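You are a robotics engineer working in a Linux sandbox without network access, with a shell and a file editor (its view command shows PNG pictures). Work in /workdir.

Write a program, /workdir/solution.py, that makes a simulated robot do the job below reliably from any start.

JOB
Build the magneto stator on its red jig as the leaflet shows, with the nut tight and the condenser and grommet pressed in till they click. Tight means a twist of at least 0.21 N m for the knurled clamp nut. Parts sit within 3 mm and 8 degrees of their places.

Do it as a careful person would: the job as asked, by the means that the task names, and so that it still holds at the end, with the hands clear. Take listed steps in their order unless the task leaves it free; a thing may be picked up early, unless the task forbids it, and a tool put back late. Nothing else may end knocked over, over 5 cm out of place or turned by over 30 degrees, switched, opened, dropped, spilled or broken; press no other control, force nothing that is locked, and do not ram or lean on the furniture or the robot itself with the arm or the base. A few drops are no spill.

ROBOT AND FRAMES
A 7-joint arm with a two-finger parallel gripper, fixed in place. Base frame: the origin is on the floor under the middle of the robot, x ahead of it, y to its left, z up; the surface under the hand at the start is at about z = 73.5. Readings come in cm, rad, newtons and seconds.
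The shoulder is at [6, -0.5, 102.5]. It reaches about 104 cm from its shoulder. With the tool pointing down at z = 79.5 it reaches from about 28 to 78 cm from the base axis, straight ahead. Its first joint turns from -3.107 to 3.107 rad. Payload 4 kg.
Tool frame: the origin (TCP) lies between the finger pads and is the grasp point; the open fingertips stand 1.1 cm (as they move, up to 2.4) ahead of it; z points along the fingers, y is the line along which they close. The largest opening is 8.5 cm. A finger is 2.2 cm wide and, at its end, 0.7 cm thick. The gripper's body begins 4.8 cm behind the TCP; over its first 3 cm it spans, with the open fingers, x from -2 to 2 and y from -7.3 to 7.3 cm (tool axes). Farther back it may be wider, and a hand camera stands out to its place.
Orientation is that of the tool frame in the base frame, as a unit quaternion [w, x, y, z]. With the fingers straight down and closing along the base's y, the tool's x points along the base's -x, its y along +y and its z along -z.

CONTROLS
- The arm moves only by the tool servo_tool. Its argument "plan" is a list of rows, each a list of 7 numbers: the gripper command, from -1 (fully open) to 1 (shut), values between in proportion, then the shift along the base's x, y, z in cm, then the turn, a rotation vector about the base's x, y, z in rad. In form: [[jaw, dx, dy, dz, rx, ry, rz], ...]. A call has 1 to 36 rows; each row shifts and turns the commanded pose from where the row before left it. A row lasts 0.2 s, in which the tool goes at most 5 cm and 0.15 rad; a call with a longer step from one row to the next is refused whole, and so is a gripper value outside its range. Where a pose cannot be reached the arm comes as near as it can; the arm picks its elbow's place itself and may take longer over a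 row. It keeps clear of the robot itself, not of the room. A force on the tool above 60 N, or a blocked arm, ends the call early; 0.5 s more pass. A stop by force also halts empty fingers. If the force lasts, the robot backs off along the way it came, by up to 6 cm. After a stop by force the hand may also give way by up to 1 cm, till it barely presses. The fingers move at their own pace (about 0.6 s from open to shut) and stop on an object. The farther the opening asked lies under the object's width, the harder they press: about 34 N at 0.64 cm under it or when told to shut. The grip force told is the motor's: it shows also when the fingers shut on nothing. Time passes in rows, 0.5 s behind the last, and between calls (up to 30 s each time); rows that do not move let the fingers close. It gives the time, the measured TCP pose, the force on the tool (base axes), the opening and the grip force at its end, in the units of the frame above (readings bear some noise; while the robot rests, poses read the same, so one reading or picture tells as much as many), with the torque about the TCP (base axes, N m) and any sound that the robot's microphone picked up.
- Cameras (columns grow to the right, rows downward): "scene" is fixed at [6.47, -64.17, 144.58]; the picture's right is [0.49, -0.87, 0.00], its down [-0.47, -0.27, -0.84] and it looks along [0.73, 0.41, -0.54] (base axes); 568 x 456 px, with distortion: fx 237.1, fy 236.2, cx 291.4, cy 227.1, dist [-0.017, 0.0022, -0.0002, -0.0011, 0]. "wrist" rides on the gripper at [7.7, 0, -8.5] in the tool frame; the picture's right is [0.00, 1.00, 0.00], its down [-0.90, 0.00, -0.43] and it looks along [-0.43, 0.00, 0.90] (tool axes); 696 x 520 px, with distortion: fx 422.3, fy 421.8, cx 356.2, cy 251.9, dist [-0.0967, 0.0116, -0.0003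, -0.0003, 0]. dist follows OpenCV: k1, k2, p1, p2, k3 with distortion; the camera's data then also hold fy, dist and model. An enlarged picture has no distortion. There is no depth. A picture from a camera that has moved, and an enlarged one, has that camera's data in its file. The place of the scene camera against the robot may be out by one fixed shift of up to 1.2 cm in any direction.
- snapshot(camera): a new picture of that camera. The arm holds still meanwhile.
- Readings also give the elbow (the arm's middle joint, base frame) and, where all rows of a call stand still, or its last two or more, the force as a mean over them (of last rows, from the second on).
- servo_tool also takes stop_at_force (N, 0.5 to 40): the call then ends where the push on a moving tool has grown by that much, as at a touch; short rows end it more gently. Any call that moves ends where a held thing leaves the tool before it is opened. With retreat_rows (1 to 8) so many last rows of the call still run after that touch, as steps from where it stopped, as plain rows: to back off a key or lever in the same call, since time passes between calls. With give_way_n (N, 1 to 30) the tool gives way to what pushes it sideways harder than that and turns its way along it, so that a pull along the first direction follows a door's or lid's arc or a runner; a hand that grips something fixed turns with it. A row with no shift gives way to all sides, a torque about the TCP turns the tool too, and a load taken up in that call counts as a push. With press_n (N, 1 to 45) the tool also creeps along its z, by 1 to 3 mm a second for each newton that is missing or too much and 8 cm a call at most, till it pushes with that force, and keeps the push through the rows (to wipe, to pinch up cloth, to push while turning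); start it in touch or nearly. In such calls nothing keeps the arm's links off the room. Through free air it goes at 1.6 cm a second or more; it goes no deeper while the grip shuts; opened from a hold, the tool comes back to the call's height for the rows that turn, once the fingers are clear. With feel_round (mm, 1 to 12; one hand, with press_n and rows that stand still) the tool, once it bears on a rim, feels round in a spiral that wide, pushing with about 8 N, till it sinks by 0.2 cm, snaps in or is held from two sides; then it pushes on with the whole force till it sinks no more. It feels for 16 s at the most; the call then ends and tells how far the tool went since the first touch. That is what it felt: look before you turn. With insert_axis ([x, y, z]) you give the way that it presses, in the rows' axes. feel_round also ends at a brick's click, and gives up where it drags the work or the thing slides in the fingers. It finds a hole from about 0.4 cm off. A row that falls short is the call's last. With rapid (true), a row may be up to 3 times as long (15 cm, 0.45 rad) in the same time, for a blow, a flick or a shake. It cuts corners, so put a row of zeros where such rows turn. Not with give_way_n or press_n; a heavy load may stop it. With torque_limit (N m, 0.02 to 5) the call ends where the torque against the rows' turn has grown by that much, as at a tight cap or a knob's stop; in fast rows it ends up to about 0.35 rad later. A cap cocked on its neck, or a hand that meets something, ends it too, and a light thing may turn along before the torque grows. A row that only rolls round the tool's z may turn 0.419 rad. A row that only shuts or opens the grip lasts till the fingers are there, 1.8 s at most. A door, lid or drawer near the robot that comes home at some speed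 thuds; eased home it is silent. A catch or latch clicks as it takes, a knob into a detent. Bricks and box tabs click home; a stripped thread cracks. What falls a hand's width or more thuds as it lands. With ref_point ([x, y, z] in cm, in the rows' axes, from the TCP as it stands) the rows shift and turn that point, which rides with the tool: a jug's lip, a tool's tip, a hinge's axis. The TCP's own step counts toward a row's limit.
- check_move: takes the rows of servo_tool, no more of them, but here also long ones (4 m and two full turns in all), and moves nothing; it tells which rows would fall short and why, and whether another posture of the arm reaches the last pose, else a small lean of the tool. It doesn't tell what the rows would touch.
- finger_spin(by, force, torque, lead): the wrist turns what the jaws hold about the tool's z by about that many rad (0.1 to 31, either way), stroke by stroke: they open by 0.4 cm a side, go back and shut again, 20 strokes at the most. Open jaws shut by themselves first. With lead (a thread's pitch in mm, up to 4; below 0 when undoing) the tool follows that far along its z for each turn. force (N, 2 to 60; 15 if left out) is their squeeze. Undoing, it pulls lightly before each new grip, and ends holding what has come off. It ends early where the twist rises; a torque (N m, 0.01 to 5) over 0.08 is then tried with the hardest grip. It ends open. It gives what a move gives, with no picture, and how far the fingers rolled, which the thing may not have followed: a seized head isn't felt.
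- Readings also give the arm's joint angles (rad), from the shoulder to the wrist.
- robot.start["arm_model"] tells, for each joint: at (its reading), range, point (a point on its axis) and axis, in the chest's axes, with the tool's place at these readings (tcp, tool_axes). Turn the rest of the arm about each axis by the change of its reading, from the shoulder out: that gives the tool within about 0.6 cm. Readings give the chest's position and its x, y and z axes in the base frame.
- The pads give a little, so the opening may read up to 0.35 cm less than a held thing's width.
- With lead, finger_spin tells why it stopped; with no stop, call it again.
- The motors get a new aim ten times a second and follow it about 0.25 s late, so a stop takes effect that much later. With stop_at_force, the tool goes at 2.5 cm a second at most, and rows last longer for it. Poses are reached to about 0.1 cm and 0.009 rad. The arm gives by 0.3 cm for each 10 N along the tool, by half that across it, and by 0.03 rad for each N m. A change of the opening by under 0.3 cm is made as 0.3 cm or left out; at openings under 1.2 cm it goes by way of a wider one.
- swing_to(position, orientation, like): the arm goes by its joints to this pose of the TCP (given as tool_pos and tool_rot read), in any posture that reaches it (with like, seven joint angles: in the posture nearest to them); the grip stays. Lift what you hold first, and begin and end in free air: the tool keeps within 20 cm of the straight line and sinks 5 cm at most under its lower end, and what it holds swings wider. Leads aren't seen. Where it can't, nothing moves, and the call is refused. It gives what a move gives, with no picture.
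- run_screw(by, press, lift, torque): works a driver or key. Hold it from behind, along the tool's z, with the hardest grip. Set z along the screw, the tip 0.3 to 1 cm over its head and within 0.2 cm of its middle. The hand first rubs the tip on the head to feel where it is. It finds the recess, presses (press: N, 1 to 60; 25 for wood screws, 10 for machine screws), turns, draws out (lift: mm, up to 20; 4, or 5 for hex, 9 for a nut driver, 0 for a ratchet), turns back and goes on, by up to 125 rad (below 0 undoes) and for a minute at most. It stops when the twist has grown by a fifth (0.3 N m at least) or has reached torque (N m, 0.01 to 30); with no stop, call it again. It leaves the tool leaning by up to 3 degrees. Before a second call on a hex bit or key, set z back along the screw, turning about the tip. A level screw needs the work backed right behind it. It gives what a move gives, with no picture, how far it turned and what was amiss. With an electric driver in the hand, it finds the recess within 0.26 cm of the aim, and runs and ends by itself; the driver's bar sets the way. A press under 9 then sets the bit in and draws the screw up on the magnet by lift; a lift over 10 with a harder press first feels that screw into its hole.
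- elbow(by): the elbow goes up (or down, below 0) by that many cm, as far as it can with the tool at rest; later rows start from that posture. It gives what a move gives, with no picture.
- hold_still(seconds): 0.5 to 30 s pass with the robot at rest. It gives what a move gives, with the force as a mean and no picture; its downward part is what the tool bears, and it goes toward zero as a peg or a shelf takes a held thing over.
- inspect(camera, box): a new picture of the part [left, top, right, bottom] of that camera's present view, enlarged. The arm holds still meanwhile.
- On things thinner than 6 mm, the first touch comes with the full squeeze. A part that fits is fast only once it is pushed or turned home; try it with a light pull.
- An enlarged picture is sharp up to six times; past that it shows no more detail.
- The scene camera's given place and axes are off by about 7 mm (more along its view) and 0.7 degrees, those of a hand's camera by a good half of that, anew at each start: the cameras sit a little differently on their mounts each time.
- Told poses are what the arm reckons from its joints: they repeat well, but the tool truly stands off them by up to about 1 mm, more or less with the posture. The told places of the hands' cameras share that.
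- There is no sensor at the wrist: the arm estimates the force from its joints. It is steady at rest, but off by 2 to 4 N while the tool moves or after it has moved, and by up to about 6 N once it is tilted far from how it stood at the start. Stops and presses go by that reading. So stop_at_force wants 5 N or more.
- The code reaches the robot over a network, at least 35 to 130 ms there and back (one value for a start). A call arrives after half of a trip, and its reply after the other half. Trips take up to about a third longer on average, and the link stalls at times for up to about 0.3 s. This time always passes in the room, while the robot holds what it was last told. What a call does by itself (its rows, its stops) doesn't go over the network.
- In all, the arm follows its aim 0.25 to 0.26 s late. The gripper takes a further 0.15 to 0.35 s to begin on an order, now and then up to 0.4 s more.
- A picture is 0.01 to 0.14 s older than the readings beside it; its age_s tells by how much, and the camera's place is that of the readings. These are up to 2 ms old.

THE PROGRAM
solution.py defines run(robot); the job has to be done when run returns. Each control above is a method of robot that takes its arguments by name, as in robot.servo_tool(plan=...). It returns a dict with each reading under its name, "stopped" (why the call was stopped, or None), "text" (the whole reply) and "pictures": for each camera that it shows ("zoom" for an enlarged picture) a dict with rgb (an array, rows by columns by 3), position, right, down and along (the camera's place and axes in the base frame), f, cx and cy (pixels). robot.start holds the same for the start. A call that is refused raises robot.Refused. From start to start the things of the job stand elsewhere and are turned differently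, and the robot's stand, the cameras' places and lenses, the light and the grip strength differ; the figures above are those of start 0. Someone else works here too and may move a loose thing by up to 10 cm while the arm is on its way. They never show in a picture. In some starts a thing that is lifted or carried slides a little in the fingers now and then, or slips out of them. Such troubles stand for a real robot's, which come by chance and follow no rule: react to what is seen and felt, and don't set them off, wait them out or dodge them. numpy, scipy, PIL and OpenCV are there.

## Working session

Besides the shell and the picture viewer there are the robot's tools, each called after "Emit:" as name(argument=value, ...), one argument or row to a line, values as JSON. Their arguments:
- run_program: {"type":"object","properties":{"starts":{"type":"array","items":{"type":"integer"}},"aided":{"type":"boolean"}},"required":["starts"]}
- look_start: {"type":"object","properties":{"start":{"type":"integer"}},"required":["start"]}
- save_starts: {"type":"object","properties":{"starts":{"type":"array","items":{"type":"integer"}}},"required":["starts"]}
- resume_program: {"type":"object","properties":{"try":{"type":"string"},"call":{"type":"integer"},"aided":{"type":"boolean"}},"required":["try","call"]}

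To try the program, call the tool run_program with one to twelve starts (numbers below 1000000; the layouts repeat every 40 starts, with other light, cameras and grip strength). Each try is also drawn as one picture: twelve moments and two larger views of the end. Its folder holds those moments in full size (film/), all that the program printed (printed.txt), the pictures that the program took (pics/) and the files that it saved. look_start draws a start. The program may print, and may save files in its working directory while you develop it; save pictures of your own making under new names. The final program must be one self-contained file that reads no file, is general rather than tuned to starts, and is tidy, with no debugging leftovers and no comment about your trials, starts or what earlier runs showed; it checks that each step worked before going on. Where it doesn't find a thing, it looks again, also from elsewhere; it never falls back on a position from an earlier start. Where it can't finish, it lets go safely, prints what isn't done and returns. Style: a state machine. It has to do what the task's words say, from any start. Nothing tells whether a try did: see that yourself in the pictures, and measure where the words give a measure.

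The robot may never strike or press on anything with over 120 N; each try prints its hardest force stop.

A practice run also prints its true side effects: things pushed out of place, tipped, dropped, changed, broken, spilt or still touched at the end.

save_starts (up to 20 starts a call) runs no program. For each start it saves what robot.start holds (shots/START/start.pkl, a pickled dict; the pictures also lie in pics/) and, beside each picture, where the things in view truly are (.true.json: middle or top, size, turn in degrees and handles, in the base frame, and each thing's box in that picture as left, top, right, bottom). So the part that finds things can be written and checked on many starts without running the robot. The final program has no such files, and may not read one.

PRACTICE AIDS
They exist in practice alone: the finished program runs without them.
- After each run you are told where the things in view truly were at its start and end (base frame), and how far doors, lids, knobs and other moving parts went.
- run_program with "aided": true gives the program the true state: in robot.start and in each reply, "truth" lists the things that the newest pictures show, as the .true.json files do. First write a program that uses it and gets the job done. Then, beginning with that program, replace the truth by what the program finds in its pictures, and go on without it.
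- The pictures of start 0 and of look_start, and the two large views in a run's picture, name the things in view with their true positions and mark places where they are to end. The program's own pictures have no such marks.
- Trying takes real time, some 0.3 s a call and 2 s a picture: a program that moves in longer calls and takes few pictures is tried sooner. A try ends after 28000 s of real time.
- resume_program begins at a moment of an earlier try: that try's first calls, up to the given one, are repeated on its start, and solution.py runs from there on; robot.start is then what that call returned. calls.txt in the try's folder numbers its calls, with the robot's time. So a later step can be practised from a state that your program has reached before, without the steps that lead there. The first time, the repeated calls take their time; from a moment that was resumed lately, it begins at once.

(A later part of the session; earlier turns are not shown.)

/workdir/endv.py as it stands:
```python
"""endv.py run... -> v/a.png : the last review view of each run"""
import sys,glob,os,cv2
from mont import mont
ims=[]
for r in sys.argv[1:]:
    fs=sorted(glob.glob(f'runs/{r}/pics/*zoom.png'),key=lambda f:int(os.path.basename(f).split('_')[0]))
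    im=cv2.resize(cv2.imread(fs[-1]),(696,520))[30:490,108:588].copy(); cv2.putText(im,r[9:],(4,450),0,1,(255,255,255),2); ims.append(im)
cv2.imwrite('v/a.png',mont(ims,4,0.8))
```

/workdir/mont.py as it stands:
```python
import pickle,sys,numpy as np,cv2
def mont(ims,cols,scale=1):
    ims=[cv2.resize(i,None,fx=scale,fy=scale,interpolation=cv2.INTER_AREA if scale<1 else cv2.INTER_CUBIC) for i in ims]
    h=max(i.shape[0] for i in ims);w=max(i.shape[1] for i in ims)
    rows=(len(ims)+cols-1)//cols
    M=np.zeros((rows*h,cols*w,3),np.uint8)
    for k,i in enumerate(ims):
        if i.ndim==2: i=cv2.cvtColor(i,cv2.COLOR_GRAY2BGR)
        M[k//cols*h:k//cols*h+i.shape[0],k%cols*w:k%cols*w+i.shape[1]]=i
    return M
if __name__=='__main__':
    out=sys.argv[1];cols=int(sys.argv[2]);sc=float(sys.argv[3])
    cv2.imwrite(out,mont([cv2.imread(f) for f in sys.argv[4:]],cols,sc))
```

View /workdir/v/a.png

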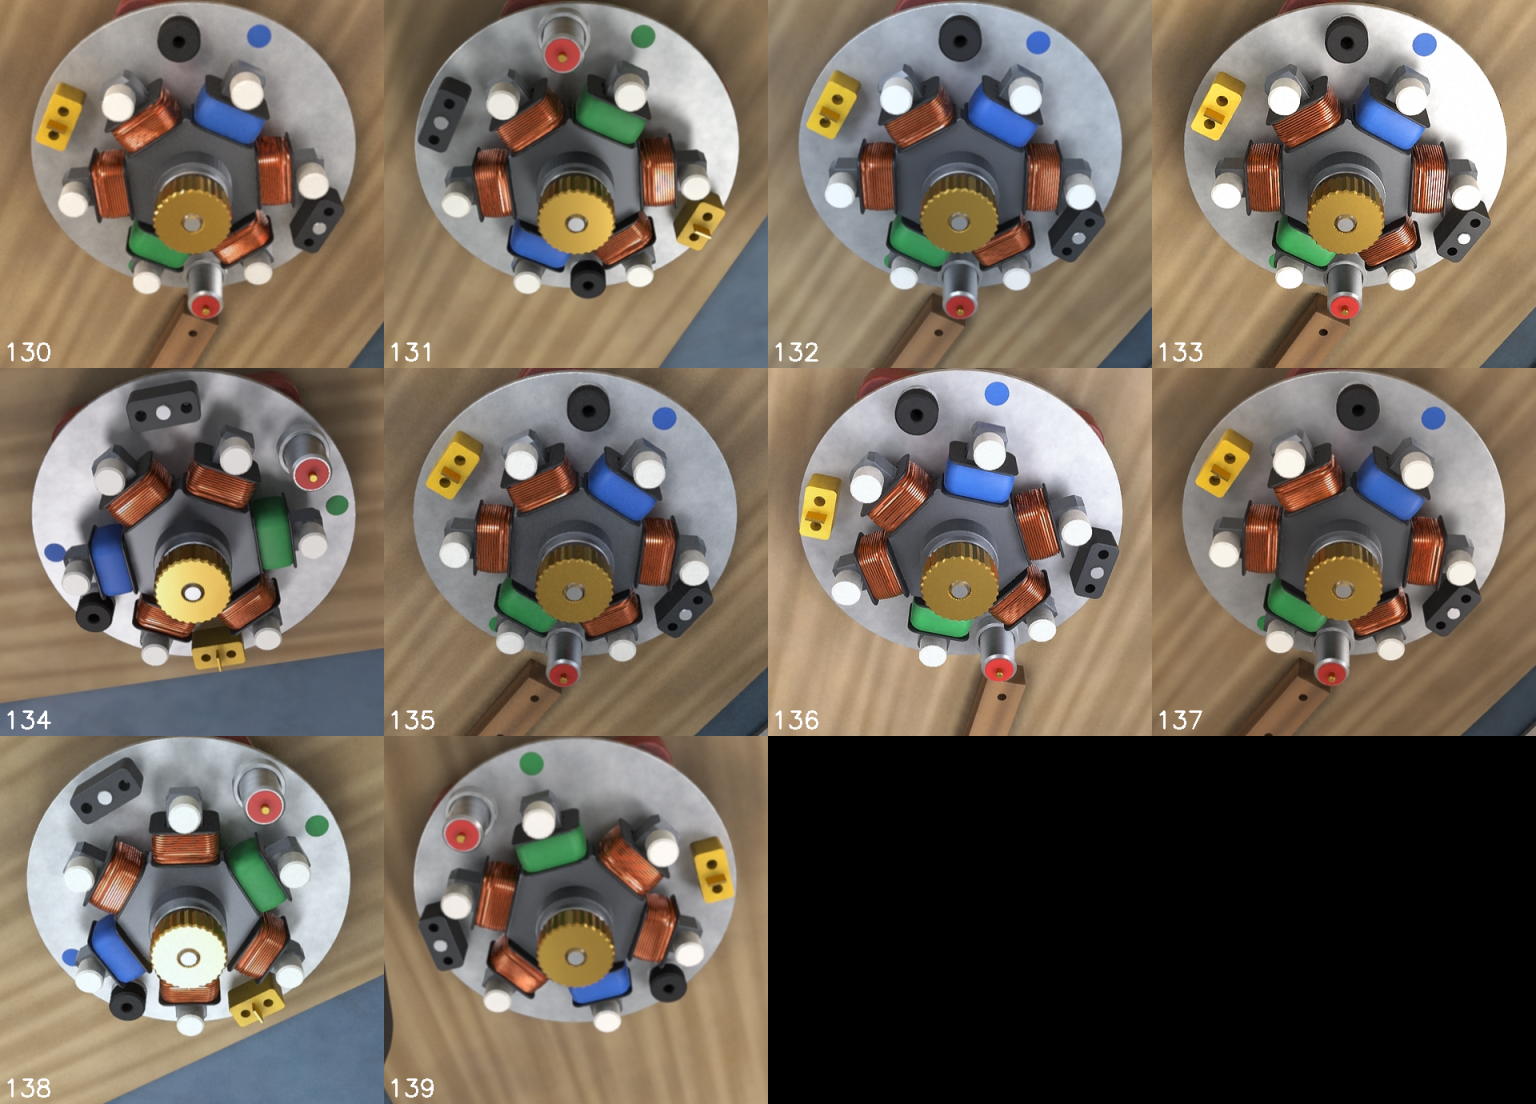

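Emit:
run_program(
  starts=[141,142,143,144,145,147,148,149,150,151,152,153],
)

```text
start 141: the program ran to its end; ended at 1311 s after 645 calls; force stops 0; side effects: none; picture: runs/043_start141/film.png
truly, at the start (base frame, cm): stator back plate middle [65.0, 40.5, 75.1], turned -90.0 degrees; six pole core middle [41.3, 32.5, 75.0], turned -180.0 degrees; thick clamp washer middle [51.5, 44.5, 75.5], turned -90.0 degrees; green charge coil middle [66.2, 16.7, 75.6], turned 6.0 degrees; white locking peg middle [37.6, 23.3, 74.1], turned 56.0 degrees; copper lighting coil middle [54.6, 0.3, 75.6], turned 156.0 degrees; white locking peg middle [41.8, 15.3, 74.6], turned 55.0 degrees; copper lighting coil middle [44.7, -9.6, 74.6], turned -168.0 degrees; white locking peg middle [65.8, 3.2, 75.6], turned 16.0 degrees; blue battery coil middle [50.9, -17.1, 74.6], turned -55.0 degrees; white locking peg middle [69.1, 2.5, 75.6], turned 22.0 degrees; copper lighting coil middle [67.8, 12.1, 75.6], turned -74.0 degrees; white locking peg middle [75.4, -7.9, 74.6], turned -45.0 degrees; copper lighting coil middle [48.7, -8.9, 75.6], turned -113.0 degrees; white locking peg middle [66.1, -8.8, 75.6], turned 175.0 degrees; black pulse pickup middle [73.4, 11.2, 75.3], turned 13.0 degrees
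truly, at the end (base frame, cm): stator back plate middle [58.0, 17.0, 78.3], turned -90.0 degrees; six pole core middle [58.0, 17.1, 79.9], turned 150.0 degrees; thick clamp washer middle [58.0, 17.1, 81.1], turned -114.0 degrees; green charge coil middle [58.0, 13.6, 79.4], turned -90.0 degrees; white locking peg middle [62.3, 19.5, 79.8], turned 12.0 degrees; copper lighting coil middle [55.1, 18.8, 79.4], turned 150.0 degrees; white locking peg middle [53.8, 19.5, 79.8], turned -143.0 degrees; copper lighting coil middle [60.9, 15.3, 79.4], turned -30.0 degrees; white locking peg middle [58.0, 22.0, 79.8], turned 98.0 degrees; blue battery coil middle [58.0, 20.5, 79.4], turned 90.0 degrees; white locking peg middle [53.8, 14.6, 79.8], turned -76.0 degrees; copper lighting coil middle [61.0, 18.7, 79.4], turned 30.0 degrees; white locking peg middle [62.2, 14.6, 79.8], turned -100.0 degrees; copper lighting coil middle [55.0, 15.4, 79.4], turned 30.0 degrees; white locking peg middle [58.0, 12.1, 79.8], turned 72.0 degrees; black pulse pickup middle [64.1, 17.0, 78.8], turned -91.0 degrees
The stator is built.

start 142: the program ran to its end; ended at 1490 s after 778 calls; force stops 0; side effects: none; picture: runs/043_start142/film.png
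truly, at the start (base frame, cm): stator back plate middle [70.0, 35.5, 75.1], turned -90.0 degrees; six pole core middle [53.3, 26.0, 75.5], turned 179.0 degrees; thick clamp washer middle [56.5, 39.5, 75.5], turned -90.0 degrees; green charge coil middle [62.0, -0.5, 75.6], turned -61.0 degrees; white locking peg middle [53.6, 16.5, 75.6], turned -19.0 degrees; copper lighting coil middle [46.8, 6.2, 74.6], turned -8.0 degrees; white locking peg middle [50.9, 13.9, 74.6], turned 12.0 degrees; copper lighting coil middle [71.0, -14.8, 75.6], turned -90.0 degrees; white locking peg middle [52.2, 1.1, 75.6], turned 81.0 degrees; blue battery coil middle [65.4, -18.2, 75.6], turned -41.0 degrees; white locking peg middle [73.8, 14.5, 75.6], turned 10.0 degrees; copper lighting coil middle [73.6, -11.1, 75.6], turned 8.0 degrees; copper lighting coil middle [74.8, -22.6, 74.9], turned 19.0 degrees; white locking peg middle [52.0, -19.4, 75.1], turned -178.0 degrees; black pulse pickup middle [74.9, 3.0, 75.3], turned -178.0 degrees; yellow terminal block middle [74.5, -3.4, 75.4], turned 19.0 degrees
truly, at the end (base frame, cm): stator back plate middle [63.1, 12.1, 78.3], turned -90.0 degrees; six pole core middle [63.1, 12.0, 79.9], turned 150.0 degrees; thick clamp washer middle [63.1, 12.0, 81.1], turned -111.0 degrees; green charge coil middle [63.1, 8.6, 79.4], turned -90.0 degrees; white locking peg middle [63.1, 16.9, 79.8], turned -47.0 degrees; copper lighting coil middle [60.1, 13.8, 79.4], turned -30.0 degrees; white locking peg middle [58.8, 14.5, 79.8], turned -166.0 degrees; copper lighting coil middle [66.0, 10.3, 79.4], turned -30.0 degrees; white locking peg middle [58.8, 9.6, 79.8], turned -85.0 degrees; blue battery coil middle [63.1, 15.5, 79.4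], turned 90.0 degrees; white locking peg middle [67.3, 14.4, 79.8], turned -179.0 degrees; copper lighting coil middle [60.1, 10.3, 79.4], turned 30.0 degrees; white locking peg middle [67.3, 9.6, 79.8], turned -7.0 degrees; copper lighting coil middle [66.0, 13.7, 79.4], turned 30.0 degrees; white locking peg middle [63.1, 7.2, 79.8], turned 154.0 degrees; black pulse pickup middle [69.1, 12.0, 78.8], turned 90.0 degrees
Setback at the blue coil: the part has left the fingers.
The stator is built.

start 143: the program ran to its end; ended at 1329 s after 678 calls; force stops 0; side effects: none; picture: runs/043_start143/film.png
truly, at the start (base frame, cm): stator back plate middle [65.0, 10.5, 75.1], turned -90.0 degrees; six pole core middle [45.9, 4.8, 75.4], turned -13.0 degrees; thick clamp washer middle [51.5, 14.5, 75.5], turned -90.0 degrees; green charge coil middle [46.8, -29.9, 75.6], turned 134.0 degrees; white locking peg middle [51.2, -28.9, 75.6], turned -110.0 degrees; copper lighting coil middle [47.2, -15.7, 75.6], turned 135.0 degrees; white locking peg middle [66.7, -27.4, 75.6], turned 163.0 degrees; copper lighting coil middle [56.9, -43.1, 75.6], turned 92.0 degrees; white locking peg middle [60.7, -5.2, 75.6], turned -27.0 degrees; blue battery coil middle [58.4, -47.0, 74.6], turned -20.0 degrees; copper lighting coil middle [69.8, -33.1, 75.6], turned -17.0 degrees; white locking peg middle [48.1, -46.6, 74.6], turned -130.0 degrees; copper lighting coil middle [70.9, -46.3, 75.1], turned -141.0 degrees; white locking peg middle [45.6, -40.5, 74.6], turned 174.0 degrees; black pulse pickup middle [70.6, -28.6, 75.3], turned 60.0 degrees; yellow terminal block middle [71.3, -7.9, 75.4], turned -93.0 degrees
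truly, at the end (base frame, cm): stator back plate middle [58.0, -13.0, 78.3], turned -90.0 degrees; six pole core middle [58.0, -13.0, 79.9], turned -30.0 degrees; thick clamp washer middle [58.0, -13.1, 81.1], turned -116.0 degrees; green charge coil middle [58.0, -16.4, 79.4], turned 90.0 degrees; white locking peg middle [53.8, -15.5, 79.8], turned 13.0 degrees; copper lighting coil middle [61.1, -14.8, 79.4], turned -30.0 degrees; white locking peg middle [62.2, -10.6, 79.8], turned -180.0 degrees; copper lighting coil middle [55.1, -14.8, 79.4], turned 29.0 degrees; white locking peg middle [58.0, -8.1, 79.8], turned -17.0 degrees; blue battery coil middle [58.0, -9.6, 79.4], turned 90.0 degrees; white locking peg middle [53.8, -10.6, 79.8], turned 140.0 degrees; copper lighting coil middle [55.1, -11.3, 79.4], turned 150.0 degrees; white locking peg middle [62.3, -15.5, 79.8], turned -98.0 degrees; copper lighting coil middle [61.0, -11.3, 79.4], turned -150.0 degrees; white locking peg middle [58.1, -18.0, 79.8], turned 150.0 degrees; black pulse pickup middle [64.2, -13.1, 78.8], turned 90.0 degrees
The stator is built.

start 144: the program ran to its end; ended at 1382 s after 697 calls; force stops 0; side effects: none; picture: runs/043_start144/film.png
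truly, at the start (base frame, cm): stator back plate middle [65.0, 35.5, 75.1], turned -90.0 degrees; six pole core middle [42.0, 27.6, 75.0], turned 135.0 degrees; thick clamp washer middle [51.5, 39.5, 75.5], turned -90.0 degrees; green charge coil middle [42.1, 4.2, 74.6], turned 7.0 degrees; white locking peg middle [44.7, 18.2, 74.6], turned -8.0 degrees; copper lighting coil middle [43.7, 9.2, 74.3], turned -77.0 degrees; white locking peg middle [66.9, 0.8, 75.6], turned 84.0 degrees; copper lighting coil middle [51.8, -19.4, 75.6], turned 55.0 degrees; white locking peg middle [65.7, 15.1, 75.6], turned -141.0 degrees; blue battery coil middle [56.9, -21.1, 74.6], turned -100.0 degrees; white locking peg middle [70.6, 7.5, 75.6], turned -109.0 degrees; copper lighting coil middle [57.0, -7.5, 75.6], turned -90.0 degrees; white locking peg middle [49.7, -8.5, 75.6], turned -23.0 degrees; copper lighting coil middle [70.8, -22.3, 74.3], turned 47.0 degrees; white locking peg middle [47.3, -18.5, 75.6], turned -46.0 degrees; black pulse pickup middle [73.2, 0.6, 75.3], turned 54.0 degrees
truly, at the end (base frame, cm): stator back plate middle [58.0, 12.0, 78.3], turned -90.0 degrees; six pole core middle [58.0, 12.0, 79.9], turned 90.0 degrees; thick clamp washer middle [58.0, 12.0, 81.1], turned -113.0 degrees; green charge coil middle [58.0, 8.6, 79.4], turned -90.0 degrees; white locking peg middle [53.8, 9.6, 79.8], turned 2.0 degrees; copper lighting coil middle [61.0, 13.7, 79.4], turned 30.0 degrees; white locking peg middle [62.3, 14.4, 79.8], turned 69.0 degrees; copper lighting coil middle [61.0, 10.3, 79.4], turned 150.0 degrees; white locking peg middle [58.1, 16.9, 79.8], turned -80.0 degrees; blue battery coil middle [58.1, 15.4, 79.4], turned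 -90.0 degrees; white locking peg middle [53.8, 14.5, 79.8], turned -91.0 degrees; copper lighting coil middle [55.1, 10.3, 79.4], turned -150.0 degrees; white locking peg middle [58.0, 7.1, 79.8], turned -115.0 degrees; copper lighting coil middle [55.1, 13.8, 79.4], turned 150.0 degrees; white locking peg middle [62.3, 9.5, 79.8], turned -55.0 degrees; black pulse pickup middle [64.1, 12.0, 78.8], turned 90.0 degrees
Setback at the condenser: the part has left the fingers.
The stator is built.

start 145: the program ran to its end; ended at 1219 s after 633 calls; force stops 0; side effects: none; picture: runs/043_start145/film.png
truly, at the start (base frame, cm): stator back plate middle [65.0, 30.5, 75.1], turned -90.0 degrees; six pole core middle [47.9, 21.8, 75.5], turned -49.0 degrees; thick clamp washer middle [51.5, 34.5, 75.5], turned -90.0 degrees; green charge coil middle [47.0, 8.0, 75.6], turned -85.0 degrees; white locking peg middle [63.8, -0.8, 75.6], turned 153.0 degrees; copper lighting coil middle [50.0, -1.8, 75.6], turned -56.0 degrees; white locking peg middle [61.0, -11.3, 75.6], turned -67.0 degrees; copper lighting coil middle [53.2, -12.9, 75.6], turned 67.0 degrees; white locking peg middle [52.7, -9.2, 75.6], turned 129.0 degrees; blue battery coil middle [65.6, -21.9, 75.6], turned -87.0 degrees; white locking peg middle [68.6, 0.2, 75.6], turned -51.0 degrees; copper lighting coil middle [68.4, -9.5, 75.6], turned -46.0 degrees; copper lighting coil middle [49.2, -18.9, 75.6], turned -49.0 degrees; white locking peg middle [59.1, -25.6, 74.6], turned 11.0 degrees; black pulse pickup middle [72.2, 13.2, 75.3], turned 132.0 degrees; yellow terminal block middle [69.2, 8.3, 75.4], turned 91.0 degrees
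truly, at the end (base frame, cm): stator back plate middle [58.0, 7.0, 78.3], turned -90.0 degrees; six pole core middle [58.0, 7.0, 79.9], turned -90.0 degrees; thick clamp washer middle [57.9, 7.0, 81.1], turned -114.0 degrees; green charge coil middle [57.9, 3.6, 79.4], turned -90.0 degrees; white locking peg middle [62.2, 9.4, 79.8], turned 64.0 degrees; copper lighting coil middle [60.9, 8.7, 79.4], turned 30.0 degrees; white locking peg middle [53.7, 4.6, 79.8], turned -50.0 degrees; copper lighting coil middle [55.0, 5.3, 79.4], turned 30.0 degrees; white locking peg middle [53.7, 9.5, 79.8], turned -38.0 degrees; blue battery coil middle [58.0, 10.4, 79.4], turned -90.0 degrees; white locking peg middle [58.0, 11.9, 79.8], turned 81.0 degrees; copper lighting coil middle [55.0, 8.7, 79.4], turned -30.0 degrees; white locking peg middle [62.2, 4.6, 79.8], turned 112.0 degrees; copper lighting coil middle [60.9, 5.3, 79.4], turned -30.0 degrees; white locking peg middle [58.0, 2.1, 79.8], turned -63.0 degrees; black pulse pickup middle [64.2, 6.9, 78.8], turned 89.0 degrees
The stator is built.

start 147: the program ran to its end; ended at 1510 s after 744 calls; force stops 0; side effects: none; picture: runs/043_start147/film.png
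truly, at the start (base frame, cm): stator back plate middle [65.0, 0.5, 75.1], turned -90.0 degrees; six pole core middle [47.2, -7.2, 75.5], turned 77.0 degrees; thick clamp washer middle [51.5, 4.5, 75.5], turned -90.0 degrees; green charge coil middle [49.1, -18.1, 75.6], turned -154.0 degrees; white locking peg middle [41.9, -22.7, 74.6], turned -170.0 degrees; copper lighting coil middle [44.9, -17.3, 74.6], turned 69.0 degrees; white locking peg middle [51.5, -33.2, 75.6], turned 179.0 degrees; copper lighting coil middle [49.1, -44.3, 75.6], turned 171.0 degrees; white locking peg middle [63.4, -31.3, 75.6], turned -6.0 degrees; blue battery coil middle [50.7, -53.8, 75.6], turned -25.0 degrees; white locking peg middle [76.1, -32.1, 74.1], turned -57.0 degrees; copper lighting coil middle [59.2, -44.3, 75.6], turned -136.0 degrees; white locking peg middle [50.4, -48.9, 75.6], turned -102.0 degrees; copper lighting coil middle [60.5, -56.1, 74.6], turned -90.0 degrees; white locking peg middle [56.5, -54.2, 75.6], turned 55.0 degrees; black pulse pickup middle [71.7, -20.8, 75.3], turned -72.0 degrees
truly, at the end (base frame, cm): stator back plate middle [58.0, -23.0, 78.3], turned -90.0 degrees; six pole core middle [58.0, -23.0, 79.9], turned 90.0 degrees; thick clamp washer middle [58.0, -23.0, 81.1], turned -125.0 degrees; green charge coil middle [58.0, -26.4, 79.4], turned -90.0 degrees; white locking peg middle [53.8, -25.4, 79.8], turned 87.0 degrees; copper lighting coil middle [55.1, -21.3, 79.4], turned 150.0 degrees; white locking peg middle [53.8, -20.5, 79.8], turned 141.0 degrees; copper lighting coil middle [55.1, -24.7, 79.4], turned -150.0 degrees; white locking peg middle [58.1, -18.1, 79.8], turned -29.0 degrees; blue battery coil middle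 [58.1, -19.6, 79.4], turned 90.0 degrees; white locking peg middle [62.3, -20.6, 79.8], turned -91.0 degrees; copper lighting coil middle [61.0, -21.3, 79.4], turned 30.0 degrees; white locking peg middle [58.0, -27.9, 79.8], turned -120.0 degrees; copper lighting coil middle [61.0, -24.7, 79.4], turned 150.0 degrees; white locking peg middle [62.3, -25.5, 79.8], turned 94.0 degrees; black pulse pickup middle [64.2, -23.1, 78.8], turned 89.0 degrees
Setback at the peg: the part has left the fingers.
The stator is built.

start 148: the program ran to its end; ended at 1283 s after 656 calls; force stops 0; side effects: none; picture: runs/043_start148/film.png
truly, at the start (base frame, cm): stator back plate middle [65.0, 30.5, 75.1], turned -90.0 degrees; six pole core middle [43.2, 22.1, 75.1], turned 103.0 degrees; thick clamp washer middle [51.5, 34.5, 75.5], turned -90.0 degrees; green charge coil middle [42.5, -9.8, 74.6], turned 1.0 degrees; white locking peg middle [56.9, -0.7, 75.6], turned -79.0 degrees; copper lighting coil middle [41.1, -1.4, 74.6], turned -142.0 degrees; white locking peg middle [49.5, -2.5, 75.6], turned -73.0 degrees; copper lighting coil middle [52.9, -12.8, 75.6], turned 145.0 degrees; white locking peg middle [48.4, 13.0, 75.6], turned -99.0 degrees; blue battery coil middle [69.7, -27.3, 74.6], turned 26.0 degrees; white locking peg middle [73.2, 15.0, 75.6], turned 69.0 degrees; copper lighting coil middle [59.3, -16.3, 75.6], turned -3.0 degrees; white locking peg middle [53.1, -27.2, 74.6], turned -153.0 degrees; copper lighting coil middle [44.8, -19.6, 74.3], turned -92.0 degrees; white locking peg middle [51.9, -20.5, 75.6], turned 96.0 degrees; black pulse pickup middle [68.6, 3.9, 75.3], turned 89.0 degrees
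truly, at the end (base frame, cm): stator back plate middle [58.0, 7.0, 78.3], turned -90.0 degrees; six pole core middle [58.1, 7.0, 79.9], turned 90.0 degrees; thick clamp washer middle [58.1, 6.9, 81.1], turned -119.0 degrees; green charge coil middle [58.1, 3.6, 79.4], turned 90.0 degrees; white locking peg middle [62.3, 9.5, 79.8], turned 63.0 degrees; copper lighting coil middle [55.1, 5.2, 79.4], turned 30.0 degrees; white locking peg middle [53.8, 4.5, 79.8], turned 125.0 degrees; copper lighting coil middle [55.1, 8.7, 79.4], turned 150.0 degrees; white locking peg middle [53.8, 9.4, 79.8], turned 150.0 degrees; blue battery coil middle [58.1, 10.4, 79.4], turned 90.0 degrees; white locking peg middle [58.1, 11.9, 79.8], turned -60.0 degrees; copper lighting coil middle [61.0, 5.3, 79.4], turned -30.0 degrees; white locking peg middle [62.3, 4.5, 79.8], turned -162.0 degrees; copper lighting coil middle [61.0, 8.7, 79.4], turned -150.0 degrees; white locking peg middle [58.1, 2.1, 79.8], turned 55.0 degrees; black pulse pickup middle [64.1, 7.0, 78.8], turned 90.0 degrees
The stator is built.

start 149: the program ran to its end; ended at 1279 s after 668 calls; force stops 0; side effects: none; picture: runs/043_start149/film.png
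truly, at the start (base frame, cm): stator back plate middle [65.0, 20.5, 75.1], turned -90.0 degrees; six pole core middle [47.8, 15.0, 75.5], turned 160.0 degrees; thick clamp washer middle [51.5, 24.5, 75.5], turned -90.0 degrees; green charge coil middle [43.8, -4.9, 74.6], turned 24.0 degrees; white locking peg middle [54.7, -20.1, 75.6], turned -78.0 degrees; copper lighting coil middle [47.4, -0.6, 75.6], turned 125.0 degrees; white locking peg middle [46.9, -17.5, 75.6], turned -96.0 degrees; copper lighting coil middle [49.0, -30.0, 75.6], turned -134.0 degrees; white locking peg middle [45.5, -11.8, 74.6], turned -55.0 degrees; blue battery coil middle [55.7, -33.1, 75.6], turned -129.0 degrees; white locking peg middle [72.9, -22.5, 75.6], turned 71.0 degrees; copper lighting coil middle [75.8, -19.3, 74.3], turned -25.0 degrees; white locking peg middle [65.2, -37.2, 74.6], turned -114.0 degrees; copper lighting coil middle [55.9, -24.5, 75.6], turned 3.0 degrees; white locking peg middle [70.8, -32.4, 75.6], turned 54.0 degrees; black pulse pickup middle [71.1, 0.6, 75.3], turned 132.0 degrees
truly, at the end (base frame, cm): stator back plate middle [58.0, -3.0, 78.3], turned -90.0 degrees; six pole core middle [58.0, -3.0, 79.9], turned 150.0 degrees; thick clamp washer middle [58.0, -3.0, 81.1], turned -115.0 degrees; green charge coil middle [58.0, -6.4, 79.4], turned 90.0 degrees; white locking peg middle [62.2, -0.6, 79.8], turned 162.0 degrees; copper lighting coil middle [55.1, -1.2, 79.4], turned 150.0 degrees; white locking peg middle [53.8, -5.5, 79.8], turned -180.0 degrees; copper lighting coil middle [55.0, -4.7, 79.4], turned -150.0 degrees; white locking peg middle [53.8, -0.5, 79.8], turned -94.0 degrees; blue battery coil middle [58.0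, 0.5, 79.4], turned -90.0 degrees; white locking peg middle [58.0, 1.9, 79.8], turned -34.0 degrees; copper lighting coil middle [61.0, -1.2, 79.4], turned -150.0 degrees; white locking peg middle [62.3, -5.4, 79.8], turned -63.0 degrees; copper lighting coil middle [61.0, -4.7, 79.4], turned -30.0 degrees; white locking peg middle [58.0, -7.9, 79.8], turned -42.0 degrees; black pulse pickup middle [64.1, -3.0, 78.8], turned -90.0 degrees
The stator is built.

start 150: the program ran to its end; ended at 1503 s after 724 calls; force stops 0; side effects: none; picture: runs/043_start150/film.png
truly, at the start (base frame, cm): stator back plate middle [70.0, 25.5, 75.1], turned -90.0 degrees; six pole core middle [57.8, 16.0, 75.5], turned -90.0 degrees; thick clamp washer middle [56.5, 29.5, 75.5], turned -90.0 degrees; green charge coil middle [49.9, 7.2, 74.6], turned 140.0 degrees; white locking peg middle [53.5, -13.5, 75.6], turned 16.0 degrees; copper lighting coil middle [70.1, -15.8, 75.6], turned -176.0 degrees; white locking peg middle [54.8, 3.4, 75.6], turned -120.0 degrees; copper lighting coil middle [57.0, -33.3, 74.3], turned -5.0 degrees; white locking peg middle [51.9, -9.9, 75.6], turned 132.0 degrees; blue battery coil middle [68.8, -32.5, 74.3], turned 13.0 degrees; copper lighting coil middle [76.2, 5.0, 75.6], turned -168.0 degrees; copper lighting coil middle [75.5, -31.9, 74.3], turned -112.0 degrees; black pulse pickup middle [78.4, 14.9, 75.3], turned -66.0 degrees; yellow terminal block middle [72.6, 2.2, 75.4], turned -55.0 degrees; knurled clamp nut middle [49.3, 13.8, 74.2], turned 121.0 degrees; silver condenser middle [80.0, -15.0, 74.3], turned -43.0 degrees
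truly, at the end (base frame, cm): stator back plate middle [63.0, 2.0, 78.3], turned -90.0 degrees; six pole core middle [63.0, 2.0, 79.9], turned -90.0 degrees; thick clamp washer middle [63.0, 2.0, 81.1], turned -122.0 degrees; green charge coil middle [63.1, -1.4, 79.4], turned 90.0 degrees; white locking peg middle [58.8, -0.4, 79.8], turned -120.0 degrees; copper lighting coil middle [66.0, 0.2, 79.4], turned 150.0 degrees; white locking peg middle [67.3, 4.5, 79.8], turned 118.0 degrees; copper lighting coil middle [60.1, 3.7, 79.4], turned -30.0 degrees; white locking peg middle [58.8, 4.5, 79.8], turned -31.0 degrees; blue battery coil middle [63.1, 5.4, 79.4], turned 90.0 degrees; white locking peg middle [63.1, 6.9, 79.8], turned -107.0 degrees; copper lighting coil middle [60.1, 0.3, 79.4], turned -150.0 degrees; white locking peg middle [67.3, -0.4, 79.8], turned -150.0 degrees; copper lighting coil middle [66.0, 3.7, 79.4], turned 30.0 degrees; white locking peg middle [63.0, -2.9, 79.8], turned 124.0 degrees; black pulse pickup middle [69.1, 1.9, 78.8], turned -89.0 degrees
The stator is built.

start 151: the program ran to its end; ended at 1526 s after 783 calls; force stops 0; side effects: none; picture: runs/043_start151/film.png
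truly, at the start (base frame, cm): stator back plate middle [65.0, 30.5, 75.1], turned -90.0 degrees; six pole core middle [47.5, 23.8, 75.5], turned -61.0 degrees; thick clamp washer middle [51.5, 34.5, 75.5], turned -90.0 degrees; green charge coil middle [48.9, -3.1, 75.6], turned 33.0 degrees; white locking peg middle [58.7, -9.0, 75.6], turned -10.0 degrees; copper lighting coil middle [43.0, 5.3, 74.9], turned -70.0 degrees; white locking peg middle [42.5, 12.3, 74.6], turned -155.0 degrees; copper lighting coil middle [52.1, -22.1, 75.6], turned -145.0 degrees; white locking peg middle [65.8, -8.2, 75.6], turned -31.0 degrees; blue battery coil middle [68.9, -27.0, 74.6], turned 22.0 degrees; white locking peg middle [66.7, -12.6, 75.6], turned -111.0 degrees; copper lighting coil middle [57.0, -12.5, 75.6], turned -90.0 degrees; copper lighting coil middle [76.1, -17.8, 74.3], turned -68.0 degrees; white locking peg middle [70.8, -21.1, 75.6], turned 1.0 degrees; black pulse pickup middle [70.7, 15.0, 75.3], turned 7.0 degrees; yellow terminal block middle [75.6, -13.1, 74.7], turned -178.0 degrees
truly, at the end (base frame, cm): stator back plate middle [58.0, 7.0, 78.3], turned -90.0 degrees; six pole core middle [58.0, 7.0, 79.9], turned -90.0 degrees; thick clamp washer middle [58.0, 7.0, 81.1], turned -119.0 degrees; green charge coil middle [58.1, 3.6, 79.4], turned 90.0 degrees; white locking peg middle [62.3, 9.4, 79.8], turned 58.0 degrees; copper lighting coil middle [61.0, 8.7, 79.4], turned 30.0 degrees; white locking peg middle [53.8, 9.5, 79.8], turned 15.0 degrees; copper lighting coil middle [61.0, 5.3, 79.4], turned -30.0 degrees; white locking peg middle [58.0, 11.9, 79.8], turned 51.0 degrees; blue battery coil middle [58.0, 10.4, 79.4],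 turned 90.0 degrees; white locking peg middle [53.8, 4.6, 79.8], turned 149.0 degrees; copper lighting coil middle [55.0, 5.3, 79.4], turned -150.0 degrees; white locking peg middle [58.0, 2.1, 79.8], turned -83.0 degrees; copper lighting coil middle [55.1, 8.7, 79.4], turned -30.0 degrees; white locking peg middle [62.2, 4.5, 79.8], turned -30.0 degrees; black pulse pickup middle [64.1, 7.0, 78.8], turned -90.0 degrees
The stator is built.

start 152: the program ran to its end; ended at 1284 s after 655 calls; force stops 0; side effects: none; picture: runs/043_start152/film.png
truly, at the start (base frame, cm): stator back plate middle [65.0, 30.5, 75.1], turned -90.0 degrees; six pole core middle [42.5, 19.1, 75.1], turned -130.0 degrees; thick clamp washer middle [51.5, 34.5, 75.5], turned -90.0 degrees; green charge coil middle [53.2, -9.7, 75.6], turned -64.0 degrees; white locking peg middle [52.0, 16.3, 75.6], turned -80.0 degrees; copper lighting coil middle [67.3, 1.2, 75.6], turned 80.0 degrees; white locking peg middle [42.6, -3.4, 74.6], turned -113.0 degrees; copper lighting coil middle [72.7, -27.5, 74.6], turned -43.0 degrees; white locking peg middle [65.7, -4.4, 75.6], turned -110.0 degrees; blue battery coil middle [55.1, -21.0, 75.6], turned 34.0 degrees; white locking peg middle [70.7, 0.0, 75.6], turned 9.0 degrees; copper lighting coil middle [57.7, -15.8, 75.6], turned 94.0 degrees; copper lighting coil middle [59.4, -24.6, 75.6], turned -2.0 degrees; white locking peg middle [49.4, -22.3, 75.6], turned 152.0 degrees; black pulse pickup middle [69.5, -4.5, 75.3], turned -90.0 degrees; yellow terminal block middle [66.7, -13.3, 75.4], turned -68.0 degrees
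truly, at the end (base frame, cm): stator back plate middle [58.0, 7.0, 78.3], turned -90.0 degrees; six pole core middle [58.0, 7.0, 79.9], turned -150.0 degrees; thick clamp washer middle [58.1, 7.0, 81.1], turned -119.0 degrees; green charge coil middle [58.0, 3.6, 79.4], turned -90.0 degrees; white locking peg middle [53.8, 9.4, 79.8], turned 87.0 degrees; copper lighting coil middle [61.0, 8.7, 79.4], turned 30.0 degrees; white locking peg middle [53.8, 4.5, 79.8], turned 89.0 degrees; copper lighting coil middle [61.0, 5.3, 79.4], turned -30.0 degrees; white locking peg middle [62.3, 9.4, 79.8], turned -64.0 degrees; blue battery coil middle [58.0, 10.4, 79.4], turned 90.0 degrees; white locking peg middle [58.1, 11.9, 79.8], turned -142.0 degrees; copper lighting coil middle [55.1, 8.7, 79.4], turned 148.0 degrees; white locking peg middle [62.3, 4.5, 79.8], turned 174.0 degrees; copper lighting coil middle [55.1, 5.3, 79.4], turned 30.0 degrees; white locking peg middle [58.0, 2.1, 79.8], turned 125.0 degrees; black pulse pickup middle [64.1, 7.0, 78.8], turned -90.0 degrees
Setback at the core: the part has left the fingers.
Setback at the grommet: the part has left the fingers.
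The stator is built.

start 153: the program ran to its end; ended at 1658 s after 821 calls; force stops 0; side effects: none; picture: runs/043_start153/film.png
truly, at the start (base frame, cm): stator back plate middle [67.5, -31.5, 75.1], turned -135.0 degrees; six pole core middle [50.1, -25.3, 75.5], turned 104.0 degrees; thick clamp washer middle [60.8, -19.1, 75.5], turned -135.0 degrees; green charge coil middle [34.9, -42.5, 75.6], turned -134.0 degrees; white locking peg middle [39.7, -49.9, 75.6], turned 65.0 degrees; copper lighting coil middle [36.7, -37.5, 75.6], turned 109.0 degrees; white locking peg middle [28.6, -40.0, 74.6], turned -160.0 degrees; copper lighting coil middle [22.5, -67.3, 74.6], turned 148.0 degrees; white locking peg middle [31.5, -52.1, 75.6], turned -168.0 degrees; blue battery coil middle [29.6, -70.6, 75.6], turned 103.0 degrees; white locking peg middle [19.2, -51.4, 74.6], turned -116.0 degrees; copper lighting coil middle [40.1, -74.1, 74.3], turned -2.0 degrees; white locking peg middle [17.7, -59.1, 75.6], turned -19.0 degrees; knurled clamp nut middle [38.7, -29.3, 74.2], turned 85.0 degrees; black cable grommet middle [21.3, -56.4, 75.3], turned -89.0 degrees
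truly, at the end (base frame, cm): stator back plate middle [46.0, -43.2, 78.3], turned -135.0 degrees; six pole core middle [46.0, -43.2, 79.9], turned 105.0 degrees; thick clamp washer middle [46.0, -43.2, 81.1], turned -169.0 degrees; green charge coil middle [43.6, -45.6, 79.4], turned -135.0 degrees; white locking peg middle [50.7, -44.4, 79.8], turned 128.0 degrees; copper lighting coil middle [42.7, -42.3, 79.4], turned -15.0 degrees; white locking peg middle [44.8, -38.5, 79.8], turned -158.0 degrees; copper lighting coil middle [46.9, -46.5, 79.4], turned -75.0 degrees; white locking peg middle [49.5, -39.7, 79.8], turned -101.0 degrees; blue battery coil middle [48.4, -40.7, 79.4], turned 45.0 degrees; white locking peg middle [41.3, -41.9, 79.8], turned 46.0 degrees; copper lighting coil middle [49.3, -44.0, 79.4], turned -15.0 degrees; white locking peg middle [47.3, -47.9, 79.8], turned 31.0 degrees; copper lighting coil middle [45.2, -39.9, 79.4], turned 105.0 degrees; white locking peg middle [42.5, -46.6, 79.8], turned 1.0 degrees; black pulse pickup middle [50.3, -47.5, 78.8], turned -135.0 degrees
Setback at the peg: the part has left the fingers.
Setback at the peg: the part has left the fingers.
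Setback at the peg: the part has left the fingers.
Setback at the grommet: the part has left the fingers.
The stator is built.
```

```bash
cd /workdir && cat src/*.py | cmp - solution.py && cmp solution.py runs/043_start153/solution.py && cmp solution.py runs/042_start130/solution.py && echo same && python3 endv.py $(cd runs; ls -d 043_start*) && cat runs/04[23]_start*/printed.txt | sed -E 's/at the [a-z ]+:/at X:/' | sort | uniq -c; ls runs | tail -3
```

```text
same
     17 Setback at X: the part has left the fingers.
     22 The stator is built.
043_start151
043_start152
043_start153
```

View /workdir/v/a.png

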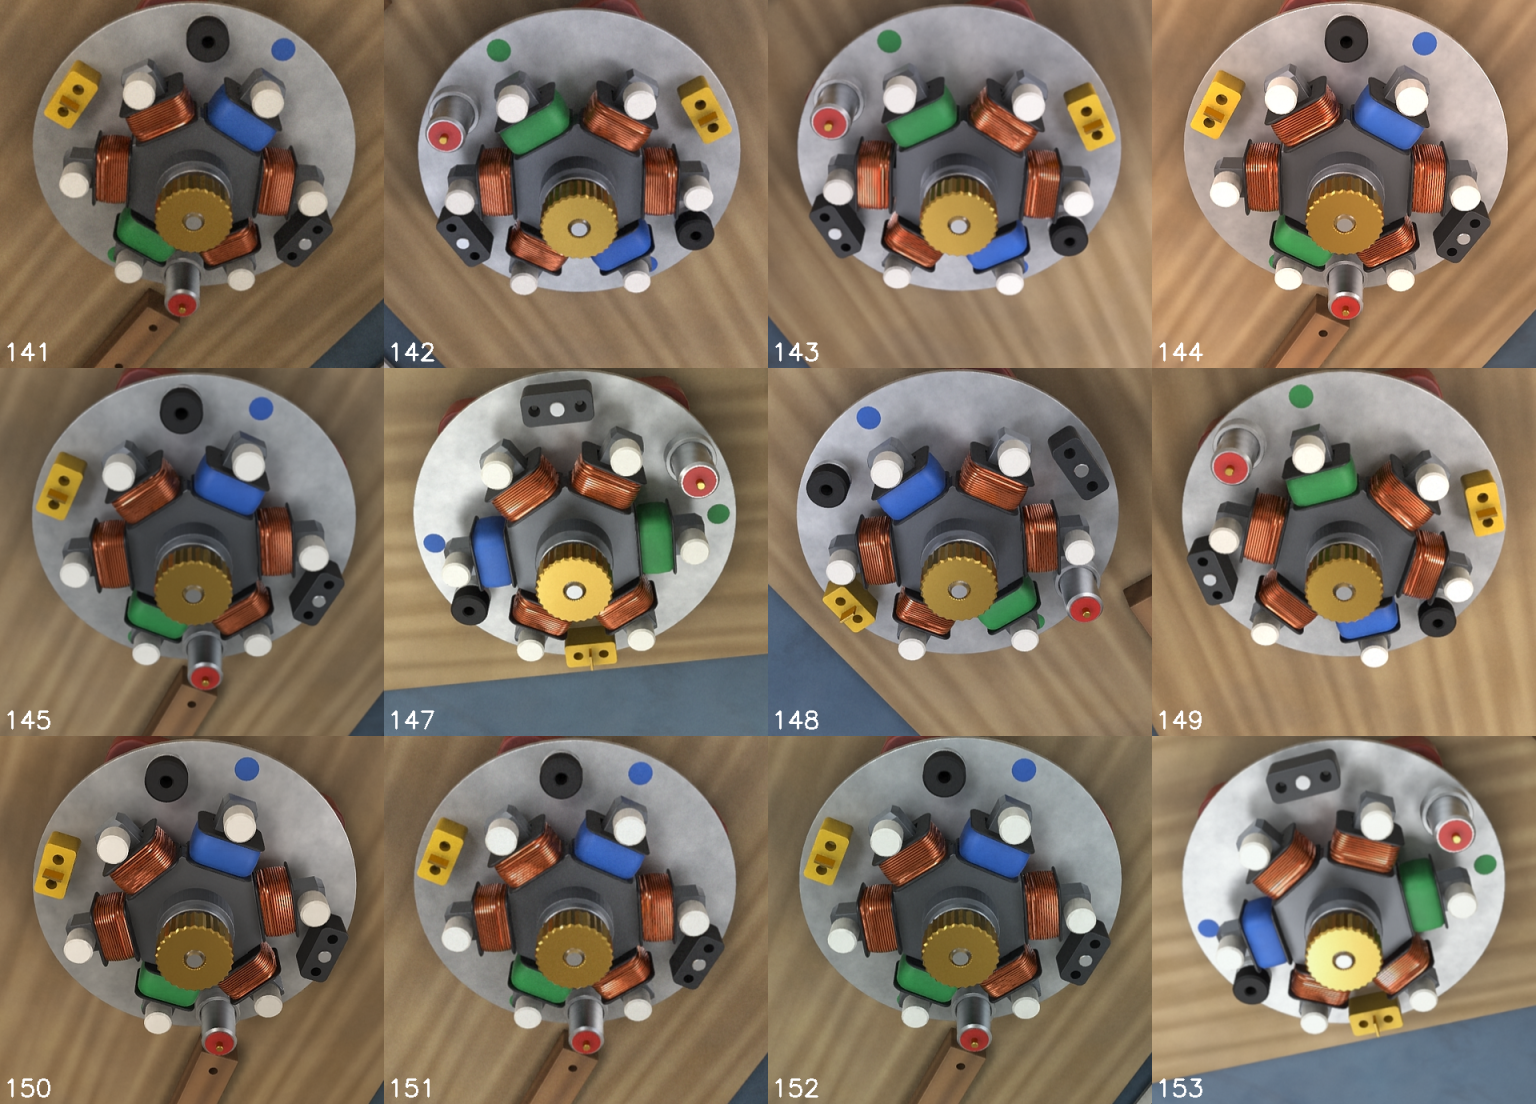

